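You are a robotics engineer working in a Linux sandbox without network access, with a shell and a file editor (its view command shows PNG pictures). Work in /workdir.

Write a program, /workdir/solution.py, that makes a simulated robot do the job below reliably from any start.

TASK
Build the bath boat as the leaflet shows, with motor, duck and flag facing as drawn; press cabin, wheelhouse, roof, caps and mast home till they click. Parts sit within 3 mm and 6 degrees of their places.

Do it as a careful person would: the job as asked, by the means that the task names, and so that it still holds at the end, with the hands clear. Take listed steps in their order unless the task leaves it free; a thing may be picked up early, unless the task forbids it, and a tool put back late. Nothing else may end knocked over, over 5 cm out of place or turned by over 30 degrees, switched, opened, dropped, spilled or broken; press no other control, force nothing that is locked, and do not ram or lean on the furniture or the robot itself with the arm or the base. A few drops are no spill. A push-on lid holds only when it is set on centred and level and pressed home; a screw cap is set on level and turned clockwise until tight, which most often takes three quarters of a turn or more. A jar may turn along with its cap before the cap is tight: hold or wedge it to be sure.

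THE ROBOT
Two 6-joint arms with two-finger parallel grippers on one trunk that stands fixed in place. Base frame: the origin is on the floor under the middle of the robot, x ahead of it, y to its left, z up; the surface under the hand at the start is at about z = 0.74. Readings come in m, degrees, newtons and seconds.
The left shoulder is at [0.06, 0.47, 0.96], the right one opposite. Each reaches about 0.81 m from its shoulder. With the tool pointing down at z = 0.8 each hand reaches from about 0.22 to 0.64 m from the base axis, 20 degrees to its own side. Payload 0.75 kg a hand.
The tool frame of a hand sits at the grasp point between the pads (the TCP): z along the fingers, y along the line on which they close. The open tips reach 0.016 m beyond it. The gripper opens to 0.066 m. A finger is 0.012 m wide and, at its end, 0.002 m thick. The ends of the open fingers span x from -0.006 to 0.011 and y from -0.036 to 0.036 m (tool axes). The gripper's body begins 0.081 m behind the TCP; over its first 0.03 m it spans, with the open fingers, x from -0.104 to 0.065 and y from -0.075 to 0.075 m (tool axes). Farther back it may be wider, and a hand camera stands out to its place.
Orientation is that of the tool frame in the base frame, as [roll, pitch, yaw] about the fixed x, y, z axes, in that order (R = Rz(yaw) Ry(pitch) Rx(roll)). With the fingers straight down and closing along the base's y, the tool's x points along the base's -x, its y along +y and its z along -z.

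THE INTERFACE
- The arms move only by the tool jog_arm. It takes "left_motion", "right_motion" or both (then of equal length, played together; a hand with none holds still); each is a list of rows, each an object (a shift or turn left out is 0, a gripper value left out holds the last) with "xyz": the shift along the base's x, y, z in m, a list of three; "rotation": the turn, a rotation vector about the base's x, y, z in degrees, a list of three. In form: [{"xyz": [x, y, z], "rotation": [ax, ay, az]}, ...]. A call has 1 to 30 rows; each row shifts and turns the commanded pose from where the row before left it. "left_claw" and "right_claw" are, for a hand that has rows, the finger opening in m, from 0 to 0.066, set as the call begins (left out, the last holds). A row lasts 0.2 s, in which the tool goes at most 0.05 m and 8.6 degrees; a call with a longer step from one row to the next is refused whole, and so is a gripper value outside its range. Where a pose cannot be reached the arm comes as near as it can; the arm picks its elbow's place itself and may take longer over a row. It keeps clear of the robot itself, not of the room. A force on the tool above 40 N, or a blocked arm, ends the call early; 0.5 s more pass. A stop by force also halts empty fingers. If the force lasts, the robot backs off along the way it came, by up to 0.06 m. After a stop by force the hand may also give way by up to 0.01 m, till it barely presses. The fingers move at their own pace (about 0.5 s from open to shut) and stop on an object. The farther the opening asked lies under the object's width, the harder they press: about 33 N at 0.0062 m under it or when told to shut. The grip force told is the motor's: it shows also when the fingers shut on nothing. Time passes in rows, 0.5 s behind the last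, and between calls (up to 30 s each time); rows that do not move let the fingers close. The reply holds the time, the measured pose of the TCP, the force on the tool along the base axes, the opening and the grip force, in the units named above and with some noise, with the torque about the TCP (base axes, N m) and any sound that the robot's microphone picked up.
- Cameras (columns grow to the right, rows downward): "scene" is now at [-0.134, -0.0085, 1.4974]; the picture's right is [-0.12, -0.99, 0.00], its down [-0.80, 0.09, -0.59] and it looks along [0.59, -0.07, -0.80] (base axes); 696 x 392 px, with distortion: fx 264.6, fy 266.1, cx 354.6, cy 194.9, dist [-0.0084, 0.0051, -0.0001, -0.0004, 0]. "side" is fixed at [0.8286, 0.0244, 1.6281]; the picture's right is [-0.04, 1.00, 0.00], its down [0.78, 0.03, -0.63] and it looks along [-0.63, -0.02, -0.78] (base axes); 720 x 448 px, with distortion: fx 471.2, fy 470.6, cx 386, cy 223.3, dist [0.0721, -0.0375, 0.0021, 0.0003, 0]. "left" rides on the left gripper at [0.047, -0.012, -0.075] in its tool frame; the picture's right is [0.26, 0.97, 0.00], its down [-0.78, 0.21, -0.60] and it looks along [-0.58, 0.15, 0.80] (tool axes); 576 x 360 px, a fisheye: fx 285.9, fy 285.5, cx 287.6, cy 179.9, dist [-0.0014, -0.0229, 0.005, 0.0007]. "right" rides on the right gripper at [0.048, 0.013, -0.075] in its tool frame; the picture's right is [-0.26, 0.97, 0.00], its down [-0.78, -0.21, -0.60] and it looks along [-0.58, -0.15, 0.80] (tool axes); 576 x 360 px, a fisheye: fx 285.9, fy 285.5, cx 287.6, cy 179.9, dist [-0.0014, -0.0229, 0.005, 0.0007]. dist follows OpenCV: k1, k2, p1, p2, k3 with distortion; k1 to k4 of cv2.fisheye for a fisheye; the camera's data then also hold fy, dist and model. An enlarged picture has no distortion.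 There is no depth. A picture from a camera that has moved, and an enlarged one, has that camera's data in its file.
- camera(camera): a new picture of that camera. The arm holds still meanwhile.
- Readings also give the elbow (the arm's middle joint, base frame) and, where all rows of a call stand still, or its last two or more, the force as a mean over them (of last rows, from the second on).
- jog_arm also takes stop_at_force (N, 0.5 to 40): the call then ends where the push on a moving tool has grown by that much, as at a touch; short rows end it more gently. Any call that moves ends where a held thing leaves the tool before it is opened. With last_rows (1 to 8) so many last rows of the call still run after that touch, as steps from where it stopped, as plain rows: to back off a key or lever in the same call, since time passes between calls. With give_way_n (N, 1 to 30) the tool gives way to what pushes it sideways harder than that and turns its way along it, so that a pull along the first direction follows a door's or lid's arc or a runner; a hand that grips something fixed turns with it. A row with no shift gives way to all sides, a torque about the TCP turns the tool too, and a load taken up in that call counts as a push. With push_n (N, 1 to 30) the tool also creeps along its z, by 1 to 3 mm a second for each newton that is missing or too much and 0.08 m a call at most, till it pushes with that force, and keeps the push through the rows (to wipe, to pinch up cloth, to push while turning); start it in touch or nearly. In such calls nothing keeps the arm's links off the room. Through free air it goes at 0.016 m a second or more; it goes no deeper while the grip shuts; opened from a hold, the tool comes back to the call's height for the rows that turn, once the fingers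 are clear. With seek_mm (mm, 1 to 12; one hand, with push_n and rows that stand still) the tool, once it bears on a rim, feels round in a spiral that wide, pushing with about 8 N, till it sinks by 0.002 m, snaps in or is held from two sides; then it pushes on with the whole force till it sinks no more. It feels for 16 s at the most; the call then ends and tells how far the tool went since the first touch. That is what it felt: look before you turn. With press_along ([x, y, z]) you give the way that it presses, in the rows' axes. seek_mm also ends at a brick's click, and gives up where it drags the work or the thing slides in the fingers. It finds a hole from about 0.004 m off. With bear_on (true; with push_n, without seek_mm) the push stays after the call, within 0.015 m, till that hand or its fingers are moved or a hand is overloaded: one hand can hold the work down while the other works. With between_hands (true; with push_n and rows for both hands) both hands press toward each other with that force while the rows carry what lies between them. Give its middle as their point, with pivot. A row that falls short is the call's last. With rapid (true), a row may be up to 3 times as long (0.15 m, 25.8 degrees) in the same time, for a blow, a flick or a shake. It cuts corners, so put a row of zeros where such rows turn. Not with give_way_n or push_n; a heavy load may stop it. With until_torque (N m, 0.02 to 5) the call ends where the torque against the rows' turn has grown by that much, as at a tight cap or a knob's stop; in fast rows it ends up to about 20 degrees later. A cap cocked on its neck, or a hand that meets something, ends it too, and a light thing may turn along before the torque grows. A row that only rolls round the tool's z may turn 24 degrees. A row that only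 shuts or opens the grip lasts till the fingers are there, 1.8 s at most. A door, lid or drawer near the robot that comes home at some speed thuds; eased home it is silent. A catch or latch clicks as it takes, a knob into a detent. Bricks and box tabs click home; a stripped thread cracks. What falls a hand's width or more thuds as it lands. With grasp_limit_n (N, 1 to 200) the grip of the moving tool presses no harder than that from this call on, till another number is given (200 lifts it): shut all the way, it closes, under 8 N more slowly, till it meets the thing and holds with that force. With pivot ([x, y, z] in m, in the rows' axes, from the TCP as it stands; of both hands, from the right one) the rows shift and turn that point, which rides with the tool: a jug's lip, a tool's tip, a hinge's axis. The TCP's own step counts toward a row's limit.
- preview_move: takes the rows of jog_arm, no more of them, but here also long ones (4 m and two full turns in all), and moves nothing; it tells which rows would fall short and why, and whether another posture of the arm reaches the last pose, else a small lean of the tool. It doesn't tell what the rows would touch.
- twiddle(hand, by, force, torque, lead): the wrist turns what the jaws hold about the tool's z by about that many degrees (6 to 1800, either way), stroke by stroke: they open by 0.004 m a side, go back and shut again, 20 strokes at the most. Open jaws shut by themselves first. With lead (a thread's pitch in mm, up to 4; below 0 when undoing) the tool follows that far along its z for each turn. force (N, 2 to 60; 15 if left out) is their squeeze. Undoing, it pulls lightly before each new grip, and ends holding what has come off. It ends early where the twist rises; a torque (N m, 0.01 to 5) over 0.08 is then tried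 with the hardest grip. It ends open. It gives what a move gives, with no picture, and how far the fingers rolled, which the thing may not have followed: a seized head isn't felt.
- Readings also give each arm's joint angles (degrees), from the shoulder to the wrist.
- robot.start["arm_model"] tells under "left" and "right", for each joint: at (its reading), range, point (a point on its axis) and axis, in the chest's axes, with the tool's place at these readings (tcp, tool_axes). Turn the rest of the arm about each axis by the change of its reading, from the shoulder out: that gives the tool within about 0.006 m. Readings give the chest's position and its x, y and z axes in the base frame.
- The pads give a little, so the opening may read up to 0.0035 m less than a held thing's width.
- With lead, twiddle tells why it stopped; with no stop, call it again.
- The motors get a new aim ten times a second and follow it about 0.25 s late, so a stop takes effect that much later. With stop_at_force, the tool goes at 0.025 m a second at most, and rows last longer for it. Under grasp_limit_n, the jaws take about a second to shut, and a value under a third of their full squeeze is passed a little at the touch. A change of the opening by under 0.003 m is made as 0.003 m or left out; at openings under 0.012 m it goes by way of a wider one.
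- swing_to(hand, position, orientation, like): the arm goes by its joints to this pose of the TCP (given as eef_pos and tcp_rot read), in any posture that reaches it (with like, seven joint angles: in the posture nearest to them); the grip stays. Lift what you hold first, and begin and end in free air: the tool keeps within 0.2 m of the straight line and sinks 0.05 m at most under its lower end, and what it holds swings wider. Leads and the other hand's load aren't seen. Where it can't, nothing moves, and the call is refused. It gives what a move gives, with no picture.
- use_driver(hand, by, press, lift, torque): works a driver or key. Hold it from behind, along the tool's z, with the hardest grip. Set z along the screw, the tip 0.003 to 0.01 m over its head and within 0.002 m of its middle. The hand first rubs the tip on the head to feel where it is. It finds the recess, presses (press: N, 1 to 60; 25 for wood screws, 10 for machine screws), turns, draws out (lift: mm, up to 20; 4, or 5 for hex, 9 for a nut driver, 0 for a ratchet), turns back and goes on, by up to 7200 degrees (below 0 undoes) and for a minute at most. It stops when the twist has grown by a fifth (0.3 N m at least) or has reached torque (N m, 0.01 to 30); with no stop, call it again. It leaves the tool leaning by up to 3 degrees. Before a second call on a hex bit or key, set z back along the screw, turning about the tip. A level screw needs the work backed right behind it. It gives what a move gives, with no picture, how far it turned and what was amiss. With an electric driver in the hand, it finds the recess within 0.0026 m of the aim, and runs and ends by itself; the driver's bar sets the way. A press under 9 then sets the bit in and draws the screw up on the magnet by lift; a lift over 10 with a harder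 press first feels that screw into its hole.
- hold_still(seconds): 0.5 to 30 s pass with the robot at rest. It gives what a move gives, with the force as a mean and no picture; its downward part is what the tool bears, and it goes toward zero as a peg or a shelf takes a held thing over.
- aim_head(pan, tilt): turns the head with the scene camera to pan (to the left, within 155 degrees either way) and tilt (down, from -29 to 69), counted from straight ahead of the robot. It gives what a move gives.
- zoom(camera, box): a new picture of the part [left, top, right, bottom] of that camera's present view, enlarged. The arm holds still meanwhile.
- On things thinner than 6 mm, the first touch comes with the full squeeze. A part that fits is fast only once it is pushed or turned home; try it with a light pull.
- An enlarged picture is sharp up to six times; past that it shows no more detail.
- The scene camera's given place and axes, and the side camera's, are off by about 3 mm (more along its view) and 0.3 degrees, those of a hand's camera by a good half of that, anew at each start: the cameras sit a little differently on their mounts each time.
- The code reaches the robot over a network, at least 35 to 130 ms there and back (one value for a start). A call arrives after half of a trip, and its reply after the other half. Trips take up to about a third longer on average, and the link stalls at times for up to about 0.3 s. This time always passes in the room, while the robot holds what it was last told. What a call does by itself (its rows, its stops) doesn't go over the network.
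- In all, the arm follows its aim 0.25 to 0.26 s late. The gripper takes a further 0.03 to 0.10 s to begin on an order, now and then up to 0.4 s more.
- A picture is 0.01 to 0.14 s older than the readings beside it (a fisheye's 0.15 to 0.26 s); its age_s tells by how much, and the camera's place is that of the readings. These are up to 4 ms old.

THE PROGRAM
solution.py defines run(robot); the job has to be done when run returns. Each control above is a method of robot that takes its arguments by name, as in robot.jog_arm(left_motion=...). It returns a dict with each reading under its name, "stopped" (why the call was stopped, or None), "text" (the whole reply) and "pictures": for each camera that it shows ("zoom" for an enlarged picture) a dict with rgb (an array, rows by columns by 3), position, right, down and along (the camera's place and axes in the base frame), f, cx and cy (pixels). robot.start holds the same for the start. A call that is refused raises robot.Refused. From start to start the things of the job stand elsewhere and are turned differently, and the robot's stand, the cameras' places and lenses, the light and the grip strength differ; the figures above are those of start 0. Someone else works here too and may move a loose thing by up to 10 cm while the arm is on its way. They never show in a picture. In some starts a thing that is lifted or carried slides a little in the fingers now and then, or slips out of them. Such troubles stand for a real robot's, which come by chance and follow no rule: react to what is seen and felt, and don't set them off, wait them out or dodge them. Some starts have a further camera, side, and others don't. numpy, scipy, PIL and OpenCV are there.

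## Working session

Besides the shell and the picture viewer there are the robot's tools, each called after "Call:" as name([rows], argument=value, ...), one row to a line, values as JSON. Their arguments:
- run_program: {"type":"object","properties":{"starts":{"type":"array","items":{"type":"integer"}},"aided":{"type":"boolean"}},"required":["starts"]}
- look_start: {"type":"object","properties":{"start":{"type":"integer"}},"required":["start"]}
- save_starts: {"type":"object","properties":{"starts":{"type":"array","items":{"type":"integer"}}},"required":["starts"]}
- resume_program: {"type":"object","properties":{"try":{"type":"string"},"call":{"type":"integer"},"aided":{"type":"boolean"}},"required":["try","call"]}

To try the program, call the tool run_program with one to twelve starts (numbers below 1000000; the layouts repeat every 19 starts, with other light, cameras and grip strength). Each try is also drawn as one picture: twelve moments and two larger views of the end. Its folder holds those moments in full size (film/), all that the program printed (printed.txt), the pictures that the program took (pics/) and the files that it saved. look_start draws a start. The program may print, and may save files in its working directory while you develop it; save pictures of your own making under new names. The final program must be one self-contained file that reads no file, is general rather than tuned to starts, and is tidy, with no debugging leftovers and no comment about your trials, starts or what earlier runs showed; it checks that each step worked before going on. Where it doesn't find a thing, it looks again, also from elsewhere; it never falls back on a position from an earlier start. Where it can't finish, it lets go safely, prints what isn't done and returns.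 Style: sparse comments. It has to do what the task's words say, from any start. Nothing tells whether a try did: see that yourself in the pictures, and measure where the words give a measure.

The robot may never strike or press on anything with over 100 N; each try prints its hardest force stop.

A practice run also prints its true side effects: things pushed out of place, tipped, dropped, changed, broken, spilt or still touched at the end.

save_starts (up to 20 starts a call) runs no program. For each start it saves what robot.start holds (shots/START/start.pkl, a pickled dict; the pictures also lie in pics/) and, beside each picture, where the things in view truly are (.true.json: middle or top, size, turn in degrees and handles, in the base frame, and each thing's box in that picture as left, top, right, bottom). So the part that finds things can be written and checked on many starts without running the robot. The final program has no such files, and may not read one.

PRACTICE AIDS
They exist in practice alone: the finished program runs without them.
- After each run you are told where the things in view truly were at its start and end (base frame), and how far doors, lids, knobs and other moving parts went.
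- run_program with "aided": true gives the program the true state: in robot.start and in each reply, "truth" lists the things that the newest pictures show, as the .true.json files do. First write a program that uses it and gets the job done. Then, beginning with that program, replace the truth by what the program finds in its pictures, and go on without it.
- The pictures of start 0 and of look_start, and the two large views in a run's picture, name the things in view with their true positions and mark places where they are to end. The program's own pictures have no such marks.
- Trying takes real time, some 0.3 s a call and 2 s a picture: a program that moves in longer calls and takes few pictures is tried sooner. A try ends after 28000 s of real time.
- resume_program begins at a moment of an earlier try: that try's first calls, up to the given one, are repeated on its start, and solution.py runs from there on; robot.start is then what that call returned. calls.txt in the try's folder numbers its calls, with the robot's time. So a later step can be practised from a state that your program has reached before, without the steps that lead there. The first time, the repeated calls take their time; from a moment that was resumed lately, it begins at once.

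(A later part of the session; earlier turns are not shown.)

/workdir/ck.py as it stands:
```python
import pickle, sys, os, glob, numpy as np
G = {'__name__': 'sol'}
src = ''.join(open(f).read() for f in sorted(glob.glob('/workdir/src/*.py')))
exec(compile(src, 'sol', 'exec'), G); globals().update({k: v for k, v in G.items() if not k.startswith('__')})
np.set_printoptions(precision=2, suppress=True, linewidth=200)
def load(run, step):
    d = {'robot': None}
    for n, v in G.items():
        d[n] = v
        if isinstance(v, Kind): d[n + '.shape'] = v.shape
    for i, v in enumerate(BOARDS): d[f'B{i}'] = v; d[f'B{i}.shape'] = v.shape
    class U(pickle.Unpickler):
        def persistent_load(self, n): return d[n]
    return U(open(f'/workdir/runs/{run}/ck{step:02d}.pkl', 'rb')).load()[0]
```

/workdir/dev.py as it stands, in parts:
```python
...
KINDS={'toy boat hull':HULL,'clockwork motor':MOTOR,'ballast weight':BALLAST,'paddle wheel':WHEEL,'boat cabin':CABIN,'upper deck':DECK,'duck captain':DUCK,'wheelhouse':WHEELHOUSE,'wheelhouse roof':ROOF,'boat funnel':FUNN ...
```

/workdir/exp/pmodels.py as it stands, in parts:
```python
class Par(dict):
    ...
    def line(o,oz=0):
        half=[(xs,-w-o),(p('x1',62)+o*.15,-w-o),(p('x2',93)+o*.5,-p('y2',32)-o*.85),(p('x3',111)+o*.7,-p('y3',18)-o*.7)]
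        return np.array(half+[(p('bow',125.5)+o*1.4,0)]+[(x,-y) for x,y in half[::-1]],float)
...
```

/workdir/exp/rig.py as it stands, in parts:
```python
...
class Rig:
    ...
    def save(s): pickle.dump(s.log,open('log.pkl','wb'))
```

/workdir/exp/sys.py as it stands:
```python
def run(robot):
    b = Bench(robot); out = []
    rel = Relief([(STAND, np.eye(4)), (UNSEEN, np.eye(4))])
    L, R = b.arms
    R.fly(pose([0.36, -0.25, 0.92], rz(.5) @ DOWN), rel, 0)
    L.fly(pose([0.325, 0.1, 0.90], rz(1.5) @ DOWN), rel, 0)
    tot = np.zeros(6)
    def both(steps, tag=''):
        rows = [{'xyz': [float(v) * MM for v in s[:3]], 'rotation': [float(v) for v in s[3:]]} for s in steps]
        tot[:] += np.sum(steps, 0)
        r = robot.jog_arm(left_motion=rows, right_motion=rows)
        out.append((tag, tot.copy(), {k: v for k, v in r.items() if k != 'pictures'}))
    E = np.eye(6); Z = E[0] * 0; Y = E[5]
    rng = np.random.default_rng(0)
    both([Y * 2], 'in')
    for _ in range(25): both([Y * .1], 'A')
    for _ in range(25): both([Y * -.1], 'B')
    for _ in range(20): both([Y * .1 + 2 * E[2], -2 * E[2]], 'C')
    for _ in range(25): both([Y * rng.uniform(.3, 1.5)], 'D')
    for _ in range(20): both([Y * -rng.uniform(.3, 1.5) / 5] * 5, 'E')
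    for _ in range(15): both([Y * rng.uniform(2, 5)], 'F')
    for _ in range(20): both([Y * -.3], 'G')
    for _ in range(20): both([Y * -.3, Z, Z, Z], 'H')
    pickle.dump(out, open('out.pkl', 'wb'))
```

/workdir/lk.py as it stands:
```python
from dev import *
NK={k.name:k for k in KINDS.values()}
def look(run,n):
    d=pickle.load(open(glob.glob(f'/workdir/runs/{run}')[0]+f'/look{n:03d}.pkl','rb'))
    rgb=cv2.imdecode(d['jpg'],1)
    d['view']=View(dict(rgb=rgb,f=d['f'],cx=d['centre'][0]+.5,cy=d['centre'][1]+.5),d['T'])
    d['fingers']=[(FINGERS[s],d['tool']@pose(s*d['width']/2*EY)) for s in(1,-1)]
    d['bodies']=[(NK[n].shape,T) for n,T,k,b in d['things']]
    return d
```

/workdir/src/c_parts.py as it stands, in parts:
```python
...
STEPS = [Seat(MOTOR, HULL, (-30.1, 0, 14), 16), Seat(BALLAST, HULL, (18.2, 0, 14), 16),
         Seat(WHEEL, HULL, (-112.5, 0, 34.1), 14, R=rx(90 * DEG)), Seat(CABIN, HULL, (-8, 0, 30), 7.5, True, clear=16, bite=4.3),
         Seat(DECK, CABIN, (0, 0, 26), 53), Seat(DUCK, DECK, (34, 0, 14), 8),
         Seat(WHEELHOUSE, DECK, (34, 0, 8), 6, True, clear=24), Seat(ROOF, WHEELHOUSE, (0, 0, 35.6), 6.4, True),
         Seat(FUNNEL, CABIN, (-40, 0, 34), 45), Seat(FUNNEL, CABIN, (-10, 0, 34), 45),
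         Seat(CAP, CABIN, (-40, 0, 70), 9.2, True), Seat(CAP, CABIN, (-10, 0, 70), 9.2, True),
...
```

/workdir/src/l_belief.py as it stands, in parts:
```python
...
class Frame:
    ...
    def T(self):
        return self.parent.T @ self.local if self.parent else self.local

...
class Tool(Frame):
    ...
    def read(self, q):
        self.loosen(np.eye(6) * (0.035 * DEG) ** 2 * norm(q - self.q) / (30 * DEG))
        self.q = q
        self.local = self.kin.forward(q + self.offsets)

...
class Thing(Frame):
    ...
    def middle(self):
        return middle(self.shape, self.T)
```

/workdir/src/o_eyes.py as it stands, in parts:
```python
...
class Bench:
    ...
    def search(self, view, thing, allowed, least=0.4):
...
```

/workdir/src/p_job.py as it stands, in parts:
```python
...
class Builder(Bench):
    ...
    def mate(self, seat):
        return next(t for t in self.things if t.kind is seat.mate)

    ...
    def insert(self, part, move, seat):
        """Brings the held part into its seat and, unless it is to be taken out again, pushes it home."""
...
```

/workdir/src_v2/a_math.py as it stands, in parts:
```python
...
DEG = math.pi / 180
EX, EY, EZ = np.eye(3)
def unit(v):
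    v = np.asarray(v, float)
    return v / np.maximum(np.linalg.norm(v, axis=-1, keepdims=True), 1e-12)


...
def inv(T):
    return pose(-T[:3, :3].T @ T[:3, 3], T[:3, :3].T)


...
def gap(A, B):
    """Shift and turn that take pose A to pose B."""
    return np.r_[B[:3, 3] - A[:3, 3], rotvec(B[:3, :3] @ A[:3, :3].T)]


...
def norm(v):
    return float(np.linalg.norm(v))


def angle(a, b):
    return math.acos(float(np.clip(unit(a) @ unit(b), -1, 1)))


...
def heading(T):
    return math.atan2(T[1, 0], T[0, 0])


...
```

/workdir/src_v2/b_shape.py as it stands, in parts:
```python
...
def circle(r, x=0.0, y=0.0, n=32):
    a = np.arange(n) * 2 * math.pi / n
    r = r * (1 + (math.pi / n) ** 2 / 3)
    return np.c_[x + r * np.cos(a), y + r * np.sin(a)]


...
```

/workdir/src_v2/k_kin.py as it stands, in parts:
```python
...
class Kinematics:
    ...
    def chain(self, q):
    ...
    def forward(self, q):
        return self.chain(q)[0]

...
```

```bash
cd /workdir && export OMP_NUM_THREADS=1 OPENBLAS_NUM_THREADS=1 && cat > duck.py <<'E'
import pickle,glob,sys,numpy as np
for run in sorted(glob.glob(f'runs/{sys.argv[1]}_start*')):
    s=run[-2:]+': ';last=None;nb=0
    for f in sorted(glob.glob(run+'/look*.pkl')):
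        d=pickle.load(open(f,'rb'));u=[u for u in d['truth'] or [] if u['name']=='duck captain'];h=[u for u in d['truth'] or [] if u['name']=='toy boat hull']
        i=[t[0] for t in d['things']].index('duck');n,T,k,b=d['things'][i]
        if not u or not h or u[0]['centre'][2]<.8: continue
        w=lambda a:round((a+180)%360-180);by=np.degrees(np.arctan2(T[1,0],T[0,0]))
        tr=w(u[0]['yaw']-h[0]['yaw'])
        if b:
            if abs(tr-last)>1: s+=f' [{int(f[-7:-4])} {d["held"] and d["things"][d["held"]][0]} true {tr}]';last=tr
        else: s+=f' {int(f[-7:-4])}{"h"*(d["held"]==i)}:{tr}/{w(by-u[0]["yaw"]):+d}';last=tr
    print(s)
E
python duck.py 020
```

```text
31:  51h:-1/+1 52h:0/+0 53h:0/+1 54h:0/+0 55:2/-1 [86 funnel true -1]
32:  61h:0/-1 62h:2/-2 63h:2/-1 64h:2/-1 65:2/-1 [71 wheelhouse true 5]
33:  60h:2/+2 61h:-1/+3 62h:-1/+3 63:-2/+1 [77 wheelhouse true -4] [78 None true -6]
34:  70h:0/+1 71h:-1/+2 72h:-2/+2 73:-2/+2
35:  55h:0/+0 56h:0/+0 57h:1/-1 58h:1/-1 59:1/-1 [70 wheelhouse true -7]
36: 
37:  80h:0/-1 81h:1/-1 82h:0/-1 83:0/-2 [139 None true 2]
38:  70h:0/-1 71h:0/-1 72h:0/-1 73:0/-1
39:  69h:0/+0 70h:0/-1 71h:1/-1 72h:1/-1 73:1/-1 [112 cap true -15] [121 cap true -18]
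40:  62h:1/+0 63h:0/+0 64h:0/+1 65:0/+0
41:  78h:1/-1 79h:1/-1 80h:1/-1 81:1/-1 [102 None true 3]
42: 
```

```bash
cd /workdir && for x in "35 69 70" "39 111 112" "33 76 78"; do set -- $x; echo "== $1"; awk "/LOOK $2 /{p=1} /LOOK $3 /{p=0} p" runs/020_start$1/log.txt | grep -v "TEXT None \[\]" | grep -vE " fit |= (hull|cabin|deck)" | sed -e 's/, / /g' -e 's/-0\.0\b/0/g' -e 's/\b0\.0\b/0/g' -e 's/  */ /g' -e 's/ off \[[^]]*\] \[[^]]*\]//' | cut -c1-150 | head -34; done
```

```text
== 35
[453] LOOK 69 l ['wheelhouse' 'hull' 'deck']
[454] = wheelhouse at [0.3471 -0.0281 0.8349] yaw 91.9 tilt 0.9 sd [0.2 0.2 0.4] [0.4 0.3 0.3] true [0.345 -0.028 0.835] -88.0 1
[454] in hand [-1.5 0.2 0] [0.2 -0.6 0.2] offset [0.4 2.3 9.4] tilt 0.6
[454] ENGAGE entry 6.0
[455] l go p[0.3409 -0.0324 0.8331] F [5 -10 -3] w32.8 q 0-0---
[455] miss [1.8 2.4 -1.2] [1.1 0.2 0.3] h 9.7
[456] l go p[0.3414 -0.0289 0.8301] F [8 -17 -2] w32.8 q 00++0-
[456] miss [1.1 -1.4 0.8] [0.5 0.5 0.4] h 6.7
[457] l go p[0.3425 -0.0289 0.8307] F [3 -7 -3] w32.8 q 00++--
[457] miss [-0.1 -1.4 0.2] [0.5 0.8 0.2] h 7.3
[458] l go p[0.3415 -0.0291 0.8289] F [5 -11 -3] w32.8 q 000--0
[458] miss [1.0 -1.1 2.0] [0.7 0.6 0.2] h 5.5
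[459] l go p[0.3433 -0.0316 0.8296] F [7 -15 1] w32.8 T q 00+0--
[459] miss [-1.1 1.8 -4.8] [1.6 1.2 0.4] h 6.3
[460] l go p[0.3432 -0.0311 0.8296] F [8 -17 1] w32.8 T q 00+0--
[460] miss [-1.0 1.3 -5.3] [1.8 1.3 0.5] h 6.3
[461] shake 0.0015 [4.0 -9.0 -1.0] h 5.9 ([0.5 1.5 5.9] [1.3 1.2 0.4]) 
[462] l go p[0.3432 -0.0294 0.8297] F [5 -12 5] w32.8 T q -0+---
[462] miss [-0.9 -0.4 -5.4] [1.7 1.2 0.5] h 6.4
[463] shake 0.003 [1.0 -2.0 0] h 5.4 ([0 5.0 5.4] [1.0 1.0 0.3]) 
[464] l go p[0.3445 -0.0325 0.8505] F [-8 17 0] w32.8 q -+--++
[464] miss [-1.9 2.3 -9.1] [0.6 0.3 -0.1] h 27.1
[465] l go p[0.3442 -0.0341 0.8399] F [1 -3 3] w32.8 q -+--00
[465] miss [-1.5 3.9 -4.4] [0.8 0 0] h 16.4
== 39
[702] LOOK 111 r ['cap' 'hull' 'cabin']
[703] find_again cabin False
[703] = cap at [0.3204 0.0369 0.8643] yaw -105.0 tilt 1.2 sd [0.2 0.3 0.6] [0.6 0.7 0.2] true [0.326 0.035 0.864] -108.0 2
[703] in hand [-0.8 -0.2 -1.3] [-0.4 0.1 0.6] offset [0.7 0.9 17.2] tilt 1.1
[703] ENGAGE entry 9.2
[704] r go p[0.3223 0.035 0.8705] F [-9 -17 -2] w23.2 q 0+0+++
[704] miss [-0.5 -1.0 -0.9] [1.3 -0.8 0.1] h 12.6
[705] r go p[0.3208 0.0323 0.8649] F [-4 -7 0] w23.2 q 0++++-
[705] miss [1.0 1.8 3.7] [2.0 -1.1 0.1] h 7.0
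[706] r go p[0.3224 0.0352 0.8706] F [9 18 -1] w23.2 q 0-++--
[706] miss [-1.0 -1.8 -2.1] [-0.3 0.1 0.1] h 12.8
[707] r go p[0.322 0.034 0.868] F [10 19 -1] w23.2 q 0-++--
[707] miss [-0.6 -0.6 0.5] [-0.3 0.1 0.1] h 10.2
[708] r go p[0.3217 0.0333 0.8653] F [6 12 -2] w23.2 T q 0-++-0
[708] miss [-0.3 0.1 -2.8] [-0.3 0.2 -0.1] h 7.5
[709] r go p[0.3211 0.0325 0.863] F [9 17 0] w23.2 T q --++-+
[709] miss [0.3 0.9 -1.0] [-0.4 0.3 -0.2] h 5.2
[709] ENGAGED aside [0. 0. 0.]
[710] r go p[0.3216 0.033 0.8606] F [7 14 0] w23.2 T q 0-++-0
[710] miss [-0.3 0.3 -2.8] [-0.7 0.5 0.2] h 2.8
[711] r go p[0.3215 0.0337 0.8611] F [5 11 0] w22.8 T q --++--
[711] miss [-0.2 -0.5 -3.3] [-0.9 0.5 0.2] h 3.3
[712] shake 0.002 [9.0 18.0 1.0] h 1.3 ([-1.0 -2.4 1.3] [-0.5 0.3 0]) 
[713] r go p[0.3206 0.0318 0.8593] F [1 3 0] w22.8 T q 00+0--
[713] miss [0.7 1.4 -1.5] [-0.9 0.4 0] h 1.5
[713] DRAG [-0.7 -1.4 1.5]
== 33
[491] LOOK 76 l ['wheelhouse' 'hull' 'deck']
[492] = wheelhouse at [0.3589 -0.0115 0.837] yaw -11.3 tilt 2.0 sd [0.2 0.2 0.4] [0.4 0.3 0.3] true [0.362 -0.013 0.837] 169.0 2
[492] in hand [-0.4 0.7 -0.8] [0 -0.6 0.1] offset [2.1 1.4 11.2] tilt 2.1
[493] l go p[0.3503 -0.0133 0.8334] F [-1 3 3] w33.0 q -+0++-
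[493] miss [-2.1 2.8 -4.2] [-1.1 -0.1 -1.3] h 12.7
[494] l go p[0.3475 -0.0111 0.8258] F [1 -2 8] w33.0 q 0++--0
[494] miss [0.7 0.6 2.4] [-1.3 -0.2 -0.6] h 5.1
[495] l go p[0.3477 -0.0116 0.8257] F [2 -6 7] w33.0 q 0+++0-
[495] miss [0.5 1.2 2.5] [-1.2 -0.1 -0.4] h 5.0
[496] l go p[0.3478 -0.0114 0.8258] F [4 -11 7] w33.0 q +++++-
[496] miss [0.3 1.0 2.4] [-1.1 0.1 -0.7] h 5.1
[497] l go p[0.348 -0.0115 0.8254] F [2 -10 10] w33.0 T q +++-00
[497] miss [0.1 1.4 -3.3] [-0.4 0.2 0] h 4.8
[498] l go p[0.348 -0.0114 0.8252] F [4 -11 11] w33.0 T q +++-00
[498] miss [0.1 1.5 -3.6] [0.5 0.2 0.2] h 4.6
[499] shake 0.0015 [1.0 -1.0 8.0] h 4.7 ([-1.5 -1.0 4.7] [0.4 0.1 0.1]) 
[500] l go p[0.3477 -0.011 0.8252] F [0 0 10] w33.0 T q ++0+0-
[500] miss [0.5 1.1 -3.7] [0.4 0.3 0.3] h 4.7
[501] shake 0.003 [0 0 4.0] h 0.2 ([-4.0 0.6 0.2] [-0.1 -0.2 0.1]) 
[501] ENGAGED aside [-0.9 0. 0. ]
[501] DRAG [-4.0 0.6 0.2]
[501] LOOK 77 l ['wheelhouse' 'hull' 'deck']
[502] = wheelhouse at [0.354 -0.009 0.8265] yaw -12.0 tilt 0.7 sd [0.2 0.2 0.4] [0.4 0.4 0.3] true [0.357 -0.01 0.826] 168.0 1
[502] in hand [-0.4 0.8 -0.9] [-0.1 -1.0 -0.1] offset [0.4 -0.1 0.6] tilt 0.8
[503] press 10 [0.2 -1.1 9.2] h -0.2 ([-1.0 -2.5 -0.2] [-0.2 -0.5 -0.8]) w33.0 
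[504] press 16 [2.2 -8.0 17.6] h -0.6 ([-1.1 -2.3 -0.6] [-0.3 -0.5 -0.5]) w33.0 
[505] press 21 [2.3 -6.9 19.5] h -0.9 ([-1.2 -2.0 -0.9] [-0.4 -0.4 -0.6]) w33.0 
[506] TEXT None ['heard: snap']
[506] press 26 [5.5 -12.3 25.2] h -1.3 ([-1.6 -1.9 -1.3] [-0.2 -0.4 -0.8]) w33.0 CLICK
[507] press 3 [-3.5 10.7 3.8] h -0.9 ([-1.3 -2.2 -0.9] [-0.4 -0.8 -0.8]) w33.0 CLICK
[507] DRAG [-1.3 -2.2 -0.9]
[507] RELEASE at -0.9
[508] l grip 44.0 -> 44.0 F [-3 7 3] 0.1
[509] l go p[0.3407 -0.0059 0.8218] F [-4 13 1] w44.0 q -+-++-
```

```bash
cd /workdir && cat mont.py | head -12; python - <<'E'
import pickle,numpy as np
for n in range(109,123):
    d=pickle.load(open(f'runs/020_start39/look{n:03d}.pkl','rb'))
    print(n,d['call'],[(u['name'].split()[-1],u['centre'],u['yaw'],u['tilt']) for u in d['truth'] if u['name'] in('duck captain','toy boat hull','upper deck')])
from PIL import Image
ims=[Image.open(f'runs/020_start39/look{n:03d}.jpg').resize((640,640)) for n in(111,112)]
Image.fromarray(np.hstack(ims)).save('/tmp/m.png')
E
```

```text
import sys
from PIL import Image
def mont(files,out,cols=2,scale=1.0):
    ims=[Image.open(f).convert('RGB') if isinstance(f,str) else Image.fromarray(f) for f in files]
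    ims=[i.resize((int(i.width*scale),int(i.height*scale)),Image.LANCZOS) if scale!=1 else i for i in ims]
    w=max(i.width for i in ims);h=max(i.height for i in ims)
    rows=(len(ims)+cols-1)//cols
    M=Image.new('RGB',(w*cols,h*rows))
    for k,i in enumerate(ims): M.paste(i,((k%cols)*w,(k//cols)*h))
    M.save(out)
if __name__=='__main__':
    mont(sys.argv[4:],sys.argv[1],int(sys.argv[2]),float(sys.argv[3]))
109 697 [('hull', [0.326, -0.014, 0.763], -90.0, 0), ('deck', [0.325, -0.006, 0.807], -90.0, 0), ('captain', [0.325, -0.041, 0.824], -89.0, 0)]
110 700 [('hull', [0.326, -0.014, 0.763], -90.0, 0), ('deck', [0.325, -0.006, 0.807], -90.0, 0), ('captain', [0.325, -0.041, 0.824], -89.0, 0)]
111 703 [('hull', [0.326, -0.014, 0.763], -90.0, 0), ('deck', [0.325, -0.006, 0.807], -90.0, 0), ('captain', [0.325, -0.041, 0.824], -89.0, 0)]
112 714 [('hull', [0.33, -0.016, 0.763], -84.0, 0), ('deck', [0.328, -0.008, 0.807], -86.0, 0), ('captain', [0.334, -0.043, 0.826], -99.0, 19)]
113 723 [('hull', [0.33, -0.016, 0.763], -84.0, 0), ('deck', [0.328, -0.008, 0.807], -86.0, 0), ('captain', [0.334, -0.044, 0.826], -99.0, 19)]
114 727 [('hull', [0.33, -0.016, 0.763], -84.0, 0), ('deck', [0.328, -0.008, 0.807], -86.0, 0), ('captain', [0.334, -0.044, 0.826], -99.0, 19)]
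115 731 [('hull', [0.33, -0.016, 0.763], -84.0, 0), ('deck', [0.328, -0.008, 0.807], -86.0, 0), ('captain', [0.334, -0.044, 0.826], -99.0, 19)]
116 744 [('hull', [0.33, -0.016, 0.763], -84.0, 0), ('deck', [0.328, -0.008, 0.807], -86.0, 0), ('captain', [0.334, -0.044, 0.826], -99.0, 19)]
117 747 [('hull', [0.33, -0.016, 0.763], -84.0, 0), ('deck', [0.328, -0.008, 0.807], -86.0, 0), ('captain', [0.334, -0.044, 0.826], -99.0, 19)]
118 752 [('hull', [0.33, -0.016, 0.763], -84.0, 0), ('deck', [0.328, -0.008, 0.807], -86.0, 0), ('captain', [0.334, -0.044, 0.826], -99.0, 19)]
119 755 [('hull', [0.33, -0.016, 0.763], -84.0, 0), ('deck', [0.328, -0.008, 0.807], -86.0, 0), ('captain', [0.334, -0.044, 0.826], -99.0, 19)]
120 758 [('hull', [0.33, -0.016, 0.763], -84.0, 0), ('deck', [0.328, -0.008, 0.807], -86.0, 0), ('captain', [0.334, -0.044, 0.826], -99.0, 19)]
121 770 [('hull', [0.328, -0.017, 0.763], -84.0, 0), ('deck', [0.327, -0.01, 0.807], -86.0, 0), ('captain', [0.329, -0.045, 0.824], -102.0, 0)]
122 779 [('hull', [0.328, -0.018, 0.763], -84.0, 0), ('deck', [0.327, -0.011, 0.807], -86.0, 0), ('captain', [0.329, -0.046, 0.824], -102.0, 0)]
```

View /tmp/m.png

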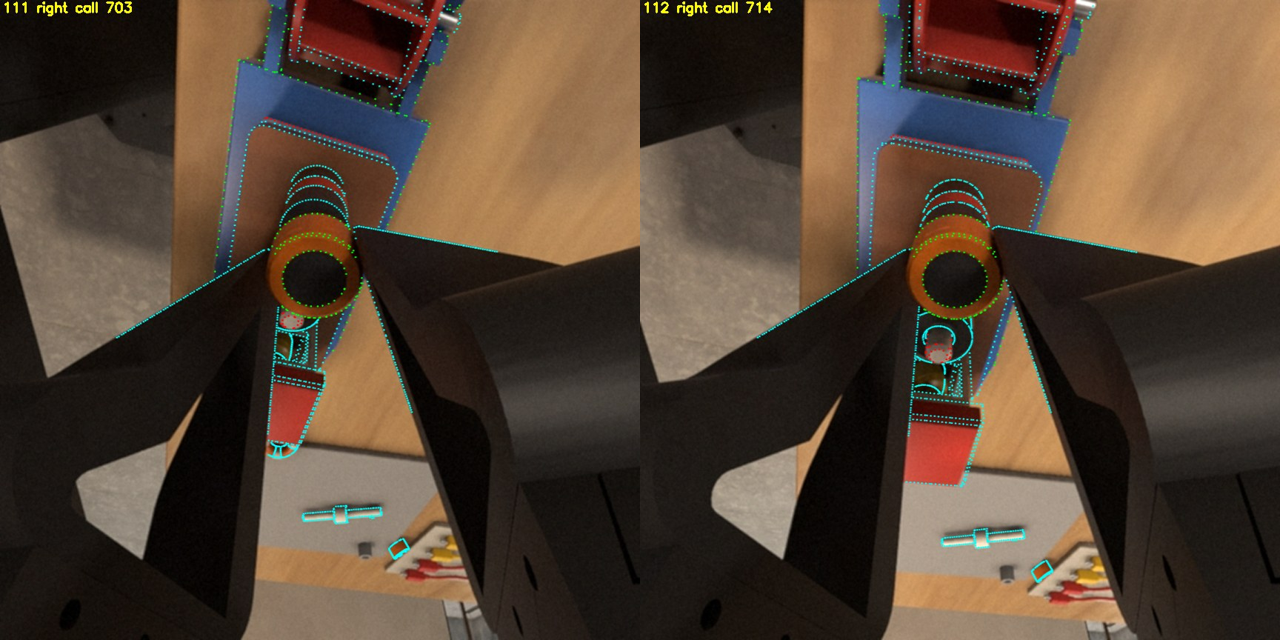

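```bash
cd /workdir && cat > jolt.py <<'E'
import pickle,glob,sys,re,numpy as np
w=lambda a:round((a+180)%360-180)
tot={}
for run in sorted(sum((glob.glob(f'runs/{r}_start*') for r in sys.argv[1:]),[])):
    log=open(run+'/log.txt').read().split('\n');prev=None
    for f in sorted(glob.glob(run+'/look*.pkl')):
        d=pickle.load(open(f,'rb'));tr={u['name']:u for u in d['truth'] or []}
        if not d['things'][9][3] or not all(k in tr for k in('duck captain','toy boat hull','upper deck')) or tr['duck captain']['centre'][2]<.8: continue
        if run.endswith('020_start35') and d['call']>770: break
        now=(d['call'],tr['duck captain']['yaw'],tr['toy boat hull']['yaw'],tr['duck captain']['tilt'],tr['upper deck']['yaw'],d['held'] and d['things'][d['held']][0],np.array(tr['toy boat hull']['centre']))
        if prev:
            L=[l for l in log if l and l[0]=='[' and prev[0]<=int(l[1:l.index(']')])<now[0]]
            sh=[re.search(r'shake ([\d.]+).* h ([-\d.]+)',l).groups() for l in L if ' shake ' in l];pr=sum(' press ' in l for l in L)
            dd=w(now[1]-now[4]-prev[1]+prev[4]);dh=w(now[2]-prev[2])
            key=(prev[5],'shake' if sh else 'press' if pr else 'other'); tot.setdefault(key,[]).append(abs(dd))
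            if abs(dd)>=3 or now[3]>2 and prev[3]<=2: print(run[-11:],prev[0],now[0],prev[5],'duck',dd,'tilt',now[3],'hull',dh,np.round((now[6]-prev[6])[:2]*1000),[(float(a)*1000,b) for a,b in sh],'press'*(pr>0))
        prev=now
for k,v in sorted(tot.items(),key=str):
    if k[0]: print(k,len(v),'>=2:',sum(x>=2 for x in v),'>=4:',sum(x>=4 for x in v))
E
python jolt.py 019 020
```

```text
019_start19 600 603 wheelhouse duck 0 tilt 5 hull 0 [0. 0.] [] 
019_start19 603 606 wheelhouse duck -4 tilt 47 hull 0 [ 1. 11.] [] 
019_start19 618 630 wheelhouse duck -3 tilt 4 hull 0 [0. 0.] [(1.5, '5.0'), (3.0, '5.1')] 
019_start19 630 641 wheelhouse duck 4 tilt 0 hull 1 [1. 3.] [(1.5, '5.3'), (3.0, '2.7')] 
019_start19 679 682 wheelhouse duck 1 tilt 5 hull 0 [0. 0.] [] 
019_start25 663 675 wheelhouse duck -4 tilt 0 hull 0 [0. 1.] [(1.5, '7.3'), (3.0, '7.0')] 
019_start25 675 684 wheelhouse duck 3 tilt 0 hull 1 [0. 4.] [(1.5, '2.4')] 
019_start25 780 787 wheelhouse duck 1 tilt 4 hull 0 [0. 0.] [] 
019_start29 464 467 wheelhouse duck 0 tilt 7 hull 0 [0. 0.] [] 
019_start29 506 517 wheelhouse duck 2 tilt 6 hull 0 [-1.  0.] [(1.5, '5.3'), (3.0, '4.6')] 
019_start29 517 529 wheelhouse duck -35 tilt 23 hull 0 [0. 3.] [(1.5, '4.1'), (3.0, '3.7')] 
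019_start29 541 553 wheelhouse duck -26 tilt 0 hull 0 [1. 0.] [(1.5, '4.7'), (3.0, '4.2')] 
019_start29 589 596 wheelhouse duck 3 tilt 0 hull 0 [0. 0.] [] 
019_start30 490 500 wheelhouse duck 5 tilt 0 hull 0 [0. 2.] [(1.5, '2.2')] 
020_start35 454 466 wheelhouse duck -9 tilt 0 hull 0 [0. 1.] [(1.5, '5.9'), (3.0, '5.4')] 
020_start39 703 714 cap duck -14 tilt 19 hull 6 [ 4. -2.] [(2.0, '1.3')] 
020_start39 758 770 cap duck -3 tilt 0 hull 0 [-2. -1.] [(1.5, '8.8'), (3.0, '8.3')] 
('cap', 'other') 60 >=2: 0 >=4: 0
('cap', 'press') 22 >=2: 0 >=4: 0
('cap', 'shake') 15 >=2: 2 >=4: 1
('funnel', 'other') 54 >=2: 0 >=4: 0
('funnel', 'press') 17 >=2: 0 >=4: 0
('funnel', 'shake') 20 >=2: 1 >=4: 0
('life ring', 'other') 22 >=2: 0 >=4: 0
('life ring', 'press') 2 >=2: 0 >=4: 0
('life ring', 'shake') 2 >=2: 0 >=4: 0
('mast', 'other') 53 >=2: 0 >=4: 0
('mast', 'press') 10 >=2: 0 >=4: 0
('mast', 'shake') 14 >=2: 0 >=4: 0
('roof', 'other') 33 >=2: 0 >=4: 0
('roof', 'press') 11 >=2: 0 >=4: 0
('roof', 'shake') 7 >=2: 0 >=4: 0
('wheelhouse', 'other') 132 >=2: 2 >=4: 1
('wheelhouse', 'press') 13 >=2: 0 >=4: 0
('wheelhouse', 'shake') 31 >=2: 16 >=4: 6
```

```bash
cd /workdir && cat > eng.py <<'E'
import glob,sys,re,numpy as np
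for kind in sys.argv[2:]:
  for run in sorted(glob.glob(f'runs/{sys.argv[1]}_start*')):
    cur=None;s='';on=False
    for l in open(run+'/log.txt'):
        if run.endswith('020_start35') and l[0]=='[' and int(l[1:l.index(']')])>700: break
        m=re.search(r'\] PUT (\w[\w ]*)$',l)
        if m and 'done' not in l: cur=m[1]
        if not cur or kind not in cur: continue
        if 'ENGAGE entry' in l: on=True;s=f'{run[-2:]} {cur[:5]}:'
        if not on: continue
        m=re.search(r' go .* F \[(.*?)\] w\S+ (T?)',l)
        if m: fz=m[1].split(',')[2].strip();T=m[2]
        m=re.search(r'miss \[(.*?)\].* h ([-\d.]+)',l)
        if m: v=eval(m[1]);s+=f' {np.hypot(v[0],v[1]):.1f}/{m[2]}'+(f'({fz})' if T else '')
        m=re.search(r'shake ([\d.]+) \[(.*?)\] h ([-\d.]+) \(\[(.*?)\]',l)
        if m: v=eval(m[4]);s+=f' S{float(m[1])*1000:g}:{np.hypot(v[0],v[1]):.1f}/{m[3]}'
        if 'LOOK' in l: s+=' L'
        if 'DRAG' in l or 'TROUBLE' in l: on=False;print(s)
E
python eng.py 020 wheelhouse cap roof
```

```text
31 wheel: 1.5/8.0 1.1/6.5 1.4/5.9 1.5/6.1 0.8/4.5(3) 0.6/3.1(2) 0.7/2.6(3)
32 wheel: 1.2/9.7 1.7/5.8 0.1/6.1 2.6/5.2(6) 3.8/5.2(10) S1.5:5.1/5.1 4.6/5.1(5) S3:6.1/5.0 0.3/13.9 3.8/15.1 L 0.9/12.5 0.8/8.1 0.7/8.3 1.7/9.6 0.5/4.8(8) 0.8/4.9(5) S1.5:1.1/4.9 0.2/4.6(5) S3:3.3/1.3 1.6/1.9(4)
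33 wheel: 2.0/6.7 2.0/6.0 1.9/8.3 0.8/7.3 1.5/5.2(5) 1.7/5.2(5) S1.5:3.0/5.3 2.8/5.2(5) S3:4.4/5.1 1.7/14.1 1.2/11.1 L 1.9/7.0 1.3/6.0 0.9/7.3 0.8/7.7 0.7/5.2(-3) 0.6/5.0(-1) S1.5:2.6/5.1 1.9/5.8(2) S3:4.6/6.8 2.3/17.7 0.2/16.5 L 5.5/14.3 0.8/5.2 0.8/5.2 0.4/5.1 1.5/4.6(11) 1.6/4.6(11) S1.5:2.1/4.6 1.3/4.6(8) S3:2.2/4.6 2.6/15.1 1.2/10.5 L 3.5/12.7 0.9/5.1 1.3/5.0 1.0/5.1 1.4/4.8(10) 1.5/4.6(11) S1.5:1.8/4.7 1.2/4.7(10) S3:4.0/0.2
34 wheel: 0.4/8.9 0.5/2.4(4) 0.5/1.2(4) 0.2/1.1(3)
35 wheel: 3.0/9.7 1.8/6.7 1.4/7.3 1.5/5.5 2.1/6.3(1) 1.6/6.3(1) S1.5:1.6/5.9 1.0/6.4(5) S3:5.0/5.4 3.0/27.1 4.2/16.4 L 2.3/8.1 0.8/5.9 1.8/5.1 0.3/5.3 0.9/4.4(3) 1.3/3.5(4) S1.5:1.3/0.9 1.0/1.2(2)
37 wheel: 1.4/9.4 1.3/7.7 1.0/8.3 1.4/6.1 1.8/2.4(4) 1.1/1.4(6) 1.1/1.3(6)
38 wheel: 1.3/9.8 0.3/8.1 0.7/2.3(4) 0.3/1.3(4)
39 wheel: 0.7/7.7 1.6/6.3 0.7/6.6 1.3/5.6 1.1/0.4(3)
40 wheel: 0.4/8.4 0.4/1.5(3) 0.2/1.3(5)
41 wheel: 1.1/8.9 1.3/6.8 1.1/6.3 1.3/6.6 1.5/2.5(4) 1.2/1.4(4) 0.5/1.3(4)
31 cap: 2.8/9.6 2.9/9.1 1.5/11.1 1.7/11.4 1.2/6.0(-2) 1.0/3.4(1) 0.7/1.8(1) 0.6/1.7(5)
31 cap: 0.4/13.8 0.3/7.7 0.3/9.3 0.7/8.3(0) 0.8/7.4(0) S1.5:3.5/6.0 1.4/3.1(0) 1.1/1.4(3) 1.0/1.4(5)
32 cap: 0.8/13.2 0.1/9.9 0.6/8.1(0) 0.8/6.8(1) S1.5:3.3/7.2 2.7/1.4(0) 2.1/1.5(-1)
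32 cap: 0.9/11.5 0.6/6.7 0.9/7.1 0.7/11.3 0.3/6.9(-1) 0.3/6.6(0) S1.5:4.1/7.5 1.2/6.5(3) S3:3.7/5.1 2.4/1.3(2) 2.1/1.1(3)
33 cap: 0.9/11.7 0.6/9.3 0.6/9.0 0.6/8.8 1.4/7.5(11) 2.3/6.9(9) S1.5:1.2/3.1 0.5/1.1(10) 0.6/1.1(11)
33 cap: 1.3/7.7 0.3/11.1 0.4/8.1(-1) 0.4/7.0(-1) S1.5:3.8/7.3 0.5/6.9(1) S3:2.0/6.8 1.6/25.4 1.7/19.4 L 2.3/13.1 1.6/9.1 1.7/8.9 0.4/10.2 1.5/5.5(1) 1.9/0.7(11)
34 cap: 0.3/13.4 0.5/13.0 0.5/12.6 1.6/9.8 0.5/6.9(0) 0.8/6.4(1) 0.9/5.4(1) S2:4.5/3.0 2.4/1.6(4) 2.4/1.7(2)
34 cap: 0.7/11.6 1.3/9.7 1.5/8.6 1.2/8.5 0.0/4.9(3) 0.2/1.5(4) 0.1/1.0(3)
35 cap: 0.8/10.0 0.7/10.1 0.8/10.6 0.5/10.9 1.0/7.6(0) 0.6/5.0(-1) 0.4/2.8(0) 0.2/2.0(2)
37 cap: 0.9/12.4 1.0/10.5 0.3/10.7 1.6/9.7(0) 1.8/8.8(0) S1.5:2.1/7.1 1.1/7.5(1) S3:0.6/7.0 2.5/28.1 0.7/13.2 L 0.2/11.0 1.3/10.3 1.2/10.4 1.2/10.7 1.3/9.6(1) 0.5/6.6(4) S1.5:3.4/3.4 2.1/1.8(2) 2.1/1.8(1)
37 cap: 0.8/13.4 0.2/11.4 0.8/6.9(-1) 1.0/6.0(0) 1.0/5.4(0) S2:4.2/2.6 1.8/2.4(0)
38 cap: 0.5/13.4 0.7/6.5 1.0/9.0 0.6/9.5 2.2/9.3(0) 1.4/7.6(1) S1.5:2.0/7.9 2.0/7.3(4) S3:1.6/5.5 1.4/1.3(2) 1.4/1.2(3)
38 cap: 0.4/11.7 1.1/10.2 0.9/9.8 2.3/9.0 1.4/2.0(3) 0.4/0.6(10)
39 cap: 1.1/12.6 2.1/7.0 2.1/12.8 0.8/10.2 0.3/7.5(-2) 0.9/5.2(0) 0.4/2.8(0) 0.5/3.3(0) S2:2.6/1.3 1.6/1.5(0)
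39 cap: 0.7/12.3 1.1/9.9 0.6/8.0 0.1/9.2 3.0/8.9(12) 3.3/8.9(11) S1.5:2.6/8.8 2.2/8.8(8) S3:3.2/8.3 0.7/20.0 2.2/16.4 L 4.2/10.4 1.6/10.7 0.2/10.9 0.4/7.3(1) 0.9/7.0(2) S1.5:2.2/5.6 2.2/1.4(3) 2.4/1.4(4)
40 cap: 1.9/10.8 0.8/10.3 0.1/10.0 0.2/6.9 0.2/7.0(0) 0.6/6.2(2) 2.2/1.5(2) 1.2/1.2(6)
40 cap: 0.6/11.7 1.6/8.4 0.8/8.6 1.1/9.7 0.0/7.2(-1) 0.4/6.8(0) S1.5:4.0/6.0 2.1/4.0(-2) 0.9/1.8(1) 0.9/1.5(2)
41 cap: 2.1/8.0 1.3/7.8 0.3/9.5 0.5/7.1(1) 0.3/6.7(4) S1.5:2.2/6.3 1.9/4.4(1) 1.9/1.4(4) 1.7/1.3(6)
41 cap: 0.6/9.3 0.9/8.9 1.0/8.3 1.1/8.0 0.5/3.4(3) 0.4/2.5(4)
31 roof: 0.3/7.2 0.9/5.6 1.0/5.5 1.2/5.7 1.9/3.6(4) 1.6/2.3(3) 1.7/2.1(8)
32 roof: 0.3/8.1 1.6/6.9 0.3/6.9 0.9/3.8(3) 0.8/3.4(3) 0.7/2.7(3)
33 roof: 0.7/5.0 1.6/6.7 0.6/7.2 1.3/8.2 0.6/2.4(-2) 0.4/2.0(-2)
34 roof: 0.5/9.1 1.3/6.8 1.4/4.4 0.4/4.0 0.5/2.1(5) 1.0/1.8(8)
35 roof: 1.1/7.7 1.3/7.4 0.3/7.7 1.2/6.4(0) 1.5/6.3(1) S1.5:1.8/6.4 2.0/6.0(5) S3:2.9/5.8 1.4/21.0 1.0/13.6 L 0.7/8.6 0.9/8.6 0.7/8.4 0.9/8.4 0.8/2.2(4) 1.4/1.5(9)
37 roof: 0.6/8.0 1.3/7.7 1.2/8.1 0.9/8.0 2.4/5.5(0) 3.8/5.5(4) S1.5:4.1/5.5 3.9/5.3(3) S3:2.9/4.9 1.8/19.1 1.9/14.9 L 1.0/9.8 1.1/8.3 0.5/8.2 0.7/6.2 0.7/1.9(1) 1.8/0.5(8)
38 roof: 0.4/9.5 0.6/2.3(4) 1.0/0.4(12)
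39 roof: 1.3/8.0 0.0/7.8 1.2/6.0(3) 1.4/5.9(10) S1.5:3.0/5.8 1.3/5.8(7) S3:3.8/5.9 1.4/17.4 1.4/15.8 L 1.5/8.1 0.3/7.9 1.3/2.9(4) 1.3/0.9(9) 1.0/0.9(10)
40 roof: 1.2/8.1 0.8/7.9 0.7/7.9 1.3/7.8 0.9/5.8(13) 1.0/5.9(13) S1.5:1.4/6.2 1.1/6.2(9) S3:3.3/6.0 0.4/18.7 0.4/13.3 L 2.3/11.9 2.3/6.9 1.1/7.0 0.3/7.1 1.5/6.5(3) 1.5/6.4(5) S1.5:2.9/6.5 2.4/6.4(5) S3:4.1/6.3 2.5/16.5 0.6/14.7 L 1.6/8.8 1.4/6.9 0.5/7.0 1.6/7.0 2.4/6.8(16) 2.8/6.6(15) S1.5:3.0/6.4 2.6/6.2(16) S3:3.4/6.2 0.8/15.4 2.4/16.2 L 1.4/9.9 1.1/6.6 2.0/7.3 0.8/7.3 1.3/2.1(9) 0.4/2.0(13)
41 roof: 1.8/6.7 1.2/6.2 0.8/4.8 1.1/5.6 1.4/5.1(4) 1.1/2.8(4) 1.1/1.8(7) 1.1/1.7(8)
```

```bash
cd /workdir && cat > bias.py <<'E'
from lk import *
TRUE={k.name:n for n,k in KINDS.items()}
MATE={s.kind.name:s.mate.name for s in STEPS}; MATE['funnel']=MATE['cap']='cabin'
res={};w=lambda a,p=360:(a+p/2)%p-p/2
for f in sorted(sum((glob.glob(f'runs/{r}_start*/look*.pkl') for r in sys.argv[1:]),[])):
    d=pickle.load(open(f,'rb'))
    if not d['held'] or ('020_start35' in f and d['call']>700): continue
    n,T,_,_=d['things'][d['held']]; mn=MATE[n]; M=[t[1] for t in d['things'] if t[0]==mn][0]
    p,m=middle(NK[n].shape,T),middle(NK[mn].shape,M)
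    goal=min((M@s.local for s in STEPS if s.kind is NK[n]),key=lambda g:norm(g[:3,3]-T[:3,3]))
    if norm((middle(NK[n].shape,goal)-p)[:2])>.006: continue
    tp=[u for u in d['truth'] if u['name']==TRUE[n]];tm=[u for u in d['truth'] if u['name']==TRUE[mn]]
    if not tp or not tm: continue
    tp=min(tp,key=lambda u:norm(u['centre']-p));tm=tm[0]
    # true seat from the mate's true middle and yaw
    e=(p-m)-(np.array(tp['centre'])-tm['centre']); dy=w(heading(M)/DEG-tm['yaw'],90)
    R=d['tool'][:3,:3];x=unit(R[:,0]*[1,1,0]);y=np.cross(x,EZ)
    el=inv(M)[:3,:3]@e
    res.setdefault(n,[]).append([e@x*1000,e@y*1000,e[2]*1000,el[0]*1000,el[1]*1000,dy,w(heading(T)/DEG-tp['yaw'],90),angle(T[:3,2],EZ)/DEG-tp['tilt']])
print('toolx tooly z | matex matey | mate yaw, part yaw, tilt')
for n,v in res.items():
    v=np.array(v);print(f'{n:13}',len(v),np.round(np.median(v,0),1),np.round(1.48*np.median(abs(v-np.median(v,0)),0),1))
E
python bias.py 020
```

```text
toolx tooly z | matex matey | mate yaw, part yaw, tilt
motor         28 [ 0.4 -0.3  0.6 -1.3 -0.2 -0.1 -0.2  0.1] [1.  0.6 0.4 0.6 0.4 0.2 0.3 0.6]
ballast       32 [ 0.3 -0.4  0.5 -1.1  0.1 -0.1 12.5 -0.1] [ 0.6  1.1  0.3  0.5  0.3  0.6 12.2  0.5]
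paddle wheel  26 [ 1.4  0.   0.1 -1.4  0.  -0.  -0.4 88.4] [0.4 1.2 0.4 0.4 1.2 0.4 7.2 2.1]
cabin         37 [ 1.8  0.2  0.8 -1.8  0.2  0.1  0.   0. ] [0.4 0.4 0.4 0.4 0.4 0.6 0.4 0.4]
deck          34 [ 0.1 -0.   0.1 -0.  -0.   0.  -0.1  0.1] [0.9 0.5 0.4 0.9 0.5 0.5 0.5 0.5]
duck          31 [ 0.4 -0.2  0.1  0.4  0.1 -0.1 -0.6  0. ] [0.4 0.4 0.4 0.3 0.3 0.9 0.9 0.4]
wheelhouse    45 [ 0.   0.2 -0.2  0.1 -0.1 -0.  -0.1 -0.1] [0.5 0.4 0.5 0.4 0.5 0.3 0.4 0.5]
roof          41 [-0.   0.  -0.4 -0.  -0.2 -0.2 -0.2 -1.1] [0.5 0.5 0.5 0.5 0.5 0.4 0.5 1. ]
funnel        66 [ 0.1  0.1 -0.3 -0.2 -0.1 -0.1 19.8 -0.4] [ 0.8  0.4  0.5  0.7  0.4  0.4 16.4  0.8]
cap           75 [-0.1  0.1 -0.2 -0.1 -0.1 -0.1 -6.6 -0.3] [ 0.6  0.5  0.5  0.5  0.6  0.5 20.3  0.9]
life ring     25 [-0.7  0.1  0.4 -0.7 -0.1 -0.2 -0.8  0.2] [0.7 0.8 0.6 0.5 0.8 0.2 0.4 0.5]
mast          51 [-0.3 -0.2  0.6 -0.9  0.1  0.   0.1 -0.5] [1.  0.8 0.6 0.7 0.7 0.6 0.9 0.5]
```

```bash
cd /workdir && export OMP_NUM_THREADS=1 OPENBLAS_NUM_THREADS=1 && cat src/k_kin.py && cat > ctl.py <<'E'
from ck import *
def data(runs=('019','020')):
    rows=[]
    for run in sorted(sum((glob.glob(f'/workdir/runs/{r}_start*') for r in runs),[])):
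        if not os.path.exists(run+'/ck00.pkl'): continue
        S=pickle.load(open(run+'/sends.pkl','rb')); last={}
        for s in S:
            s['run']=run[-11:]; s['prev']=last.get(s['arm']); last[s['arm']]=s; rows.append(s)
    return rows
if __name__=='__main__':
    D=[s for s in data() if s['want'] and not s['want'][1] and s['force'][2]<9]
    kin=load('020_start31',0).arms[0].kin
    for j in (1,2):
        print('joint',j)
        for key in sorted({(s['run'],s['arm']) for s in D})[::3]:
            d=[s for s in D if (s['run'],s['arm'])==key and abs(s['q'][j]-s['pre'][1][j])>.15*DEG and s['want'][2]<.02]
            if len(d)<40: continue
            e=np.array([s['orders'][-1][j]-s['q'][j] for s in d])/DEG; sg=np.array([np.sign(s['q'][j]-s['pre'][1][j]) for s in d])
            P=[kin.chain(s['q']) for s in d]
            lev=np.array([[np.cross(a[j],p[k]-p[j])[2] for k in(2,4)]+[np.cross(a[j],T[:3,3]-p[j])[2]] for T,a,p in P])
            g=lev[:,1]/np.abs(lev[:,1]).mean()
            X=np.c_[np.ones(len(d)),g-g.mean(),sg,sg*(g-g.mean())]
            c=np.linalg.lstsq(X,e,rcond=None)[0]; print(key,len(d),c,'rms',round((e-X@c).std(),3))
E
python ctl.py
```

```text
# ---------------------------------------------------------------- the arms' geometry

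class Kinematics:
    """Closed-form model of one arm: waist, shoulder, elbow and a three-axis wrist."""

    def __init__(self, model, chest):
        used = [0, 1, 3, 4, 5, 6]
        points = np.array(model["point"])[used]
        self.shoulder = points[1] + np.round(chest, 3)
        side = float(np.sign(model["axis"][0][2]))
        self.signs = np.array([side, 1, 1, side, 1, side])
        limits = np.radians(np.array(model["range"])[used]) * self.signs[:, None]
        self.low, self.high = limits.min(1), limits.max(1)
        upper = points[2] - points[1]
        self.upper = norm(upper)
        out = rz(side * model["at"][0] * DEG) @ EX
        self.crook = math.atan2(upper @ out, upper[2]) - model["at"][1] * DEG
        self.fore = norm(points[4] - points[2])
        self.hand = norm(np.array(model["tcp"]) - points[4])

    def chain(self, q):
        R0 = rz(q[0])
        R2 = R0 @ ry(q[1] + q[2])
        R3 = R2 @ rz(q[3])
        R = R3 @ ry(q[4]) @ rz(q[5])
        elbow = self.shoulder + self.upper * (R0 @ ry(q[1] + self.crook))[:, 2]
        wrist = elbow + self.fore * R2[:, 2]
        axes = np.array([EZ, R0[:, 1], R0[:, 1], R2[:, 2], R3[:, 1], R[:, 2]])
        points = np.array([self.shoulder, self.shoulder, elbow, wrist, wrist, wrist])
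        return pose(wrist + self.hand * R[:, 2], R), axes, points

    def forward(self, q):
        return self.chain(q)[0]

    def jacobian(self, q):
        T, axes, points = self.chain(q)
        return np.vstack([np.cross(axes, T[:3, 3] - points).T, axes.T])

    def solve(self, T):
        """Joint angles for any number of tool poses; out of reach, the elbow is straight."""
        x, y, z = np.moveaxis(T[..., :3, 3] - self.hand * T[..., :3, 2] - self.shoulder, -1, 0)
        c = np.clip((x * x + y * y + z * z - self.upper ** 2 - self.fore ** 2) / (2 * self.upper * self.fore), -1, 1)
        waist, bend = np.arctan2(y, x), np.arccos(c)
        lean = np.arctan2(np.hypot(x, y), z) - np.arctan2(self.fore * np.sin(bend), self.upper + self.fore * c)
        cw, sw, cp, sp = np.cos(waist), np.sin(waist), np.cos(lean + bend), np.sin(lean + bend)
        forearm = np.stack([cw * cp, sw * cp, -sp, -sw, cw, 0 * c, cw * sp, sw * sp, cp], -1)
        W = forearm.reshape(*c.shape, 3, 3) @ T[..., :3, :3]
        return np.stack([waist, lean - self.crook, bend + self.crook, np.arctan2(W[..., 1, 2], W[..., 0, 2]),
                         np.arccos(W[..., 2, 2].clip(-1, 1)), np.arctan2(W[..., 2, 1], -W[..., 2, 0])], -1)

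    def nearest(self, T, near):
        return near + wrap(self.solve(T) - near)
joint 1
('019_start19', 'left') 176 [-0.34  3.51  1.14 -0.58] rms 0.57
('019_start20', 'right') 287 [-0.27  1.73  1.15 -0.67] rms 0.469
('019_start22', 'left') 176 [-0.04  2.66  1.17 -0.57] rms 0.49
('019_start23', 'right') 297 [-0.31  3.83  1.17 -0.5 ] rms 0.407
('019_start25', 'left') 122 [-0.6   3.27  1.28 -0.57] rms 0.705
('019_start26', 'right') 188 [-0.44  3.22  1.31 -0.82] rms 0.684
('019_start28', 'left') 157 [-0.69  2.74  1.19 -0.77] rms 0.819
('019_start29', 'right') 127 [-0.7   7.43  1.23 -0.29] rms 1.09
('020_start31', 'left') 102 [-0.37  1.79  1.17 -0.29] rms 0.618
('020_start32', 'right') 138 [-0.2   4.11  1.12 -0.56] rms 0.424
('020_start34', 'left') 141 [-0.2   2.88  1.1  -0.86] rms 0.645
('020_start35', 'right') 302 [-0.81  2.95  1.12 -0.64] rms 0.384
('020_start38', 'left') 135 [-0.11  1.84  1.03 -0.19] rms 0.645
('020_start39', 'right') 97 [-0.34  0.02  1.25 -0.38] rms 0.803
('020_start41', 'left') 157 [-0.82  1.89  1.17 -0.73] rms 0.63
joint 2
('019_start19', 'left') 139 [ 0.64 -5.06  0.36  2.05] rms 1.161
('019_start20', 'right') 285 [-0.22  0.46  0.33  0.02] rms 0.885
('019_start22', 'left') 135 [-0.66  0.29  0.03  0.4 ] rms 0.846
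('019_start23', 'right') 245 [-0.09 -3.45  0.17  0.24] rms 0.908
('019_start25', 'left') 81 [ 0.46 -1.25  0.29 -0.34] rms 1.061
('019_start26', 'right') 147 [-0.15 -1.17  0.41 -1.67] rms 1.325
('019_start28', 'left') 133 [ 0.51 -4.67  0.24  5.1 ] rms 1.81
('019_start29', 'right') 108 [  1.5  -11.79   0.58   3.54] rms 1.657
('020_start31', 'left') 102 [-0.7   2.42  0.38 -0.47] rms 1.234
('020_start32', 'right') 105 [ 0.22 -3.94  0.44 -0.35] rms 0.803
('020_start34', 'left') 113 [-0.37  0.23  0.46  0.05] rms 1.103
('020_start35', 'right') 307 [-0.21  0.05  0.4  -0.56] rms 0.742
('020_start38', 'left') 118 [-0.52 -0.69  0.59 -0.22] rms 0.729
('020_start39', 'right') 116 [-0.51  1.39  0.31 -0.25] rms 1.44
('020_start41', 'left') 118 [0.42 0.85 0.26 0.27] rms 1.259
```

```bash
cd /workdir && export OMP_NUM_THREADS=1 OPENBLAS_NUM_THREADS=1 && cat > /tmp/b.py <<'E'
import sys; sys.path.insert(0,'/workdir')
from ctl import *
from PIL import Image
kin=load('020_start31',0).arms[0].kin
im=np.full((900,1400,3),255,np.uint8)
S=[s for s in pickle.load(open('runs/020_start33/sends.pkl','rb')) if s['arm']=='left' and len(s['orders'])]
E=np.array([gap(kin.forward(s['q']),kin.forward(s['orders'][-1])) for s in S]); Q=np.array([s['orders'][-1]-s['q'] for s in S])/DEG
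x=(np.arange(len(S))*1390/len(S)+5).astype(int)
for j in range(6):
    y0=75+150*j; cv2.line(im,(0,y0),(1400,y0),(180,180,180))
    for k in(-2,-1,1,2): cv2.line(im,(0,y0+25*k),(1400,y0+25*k),(230,230,230))
    for i,s in enumerate(S):
        dq=s['q'][j]-s['pre'][1][j]; c=(255,0,0) if dq>.1*DEG else (0,0,255) if dq<-.1*DEG else (150,150,150)
        cv2.circle(im,(x[i],int(y0-25*Q[i,j])),2,c,-1)
for i,s in enumerate(S):
    if len(s['orders'])>8 and s['want'] and s['want'][2]>.02: cv2.line(im,(x[i],0),(x[i],10),(0,150,0))
Image.fromarray(im).save('/tmp/m.png')
E
python /tmp/b.py
```

```text
(no output)
```

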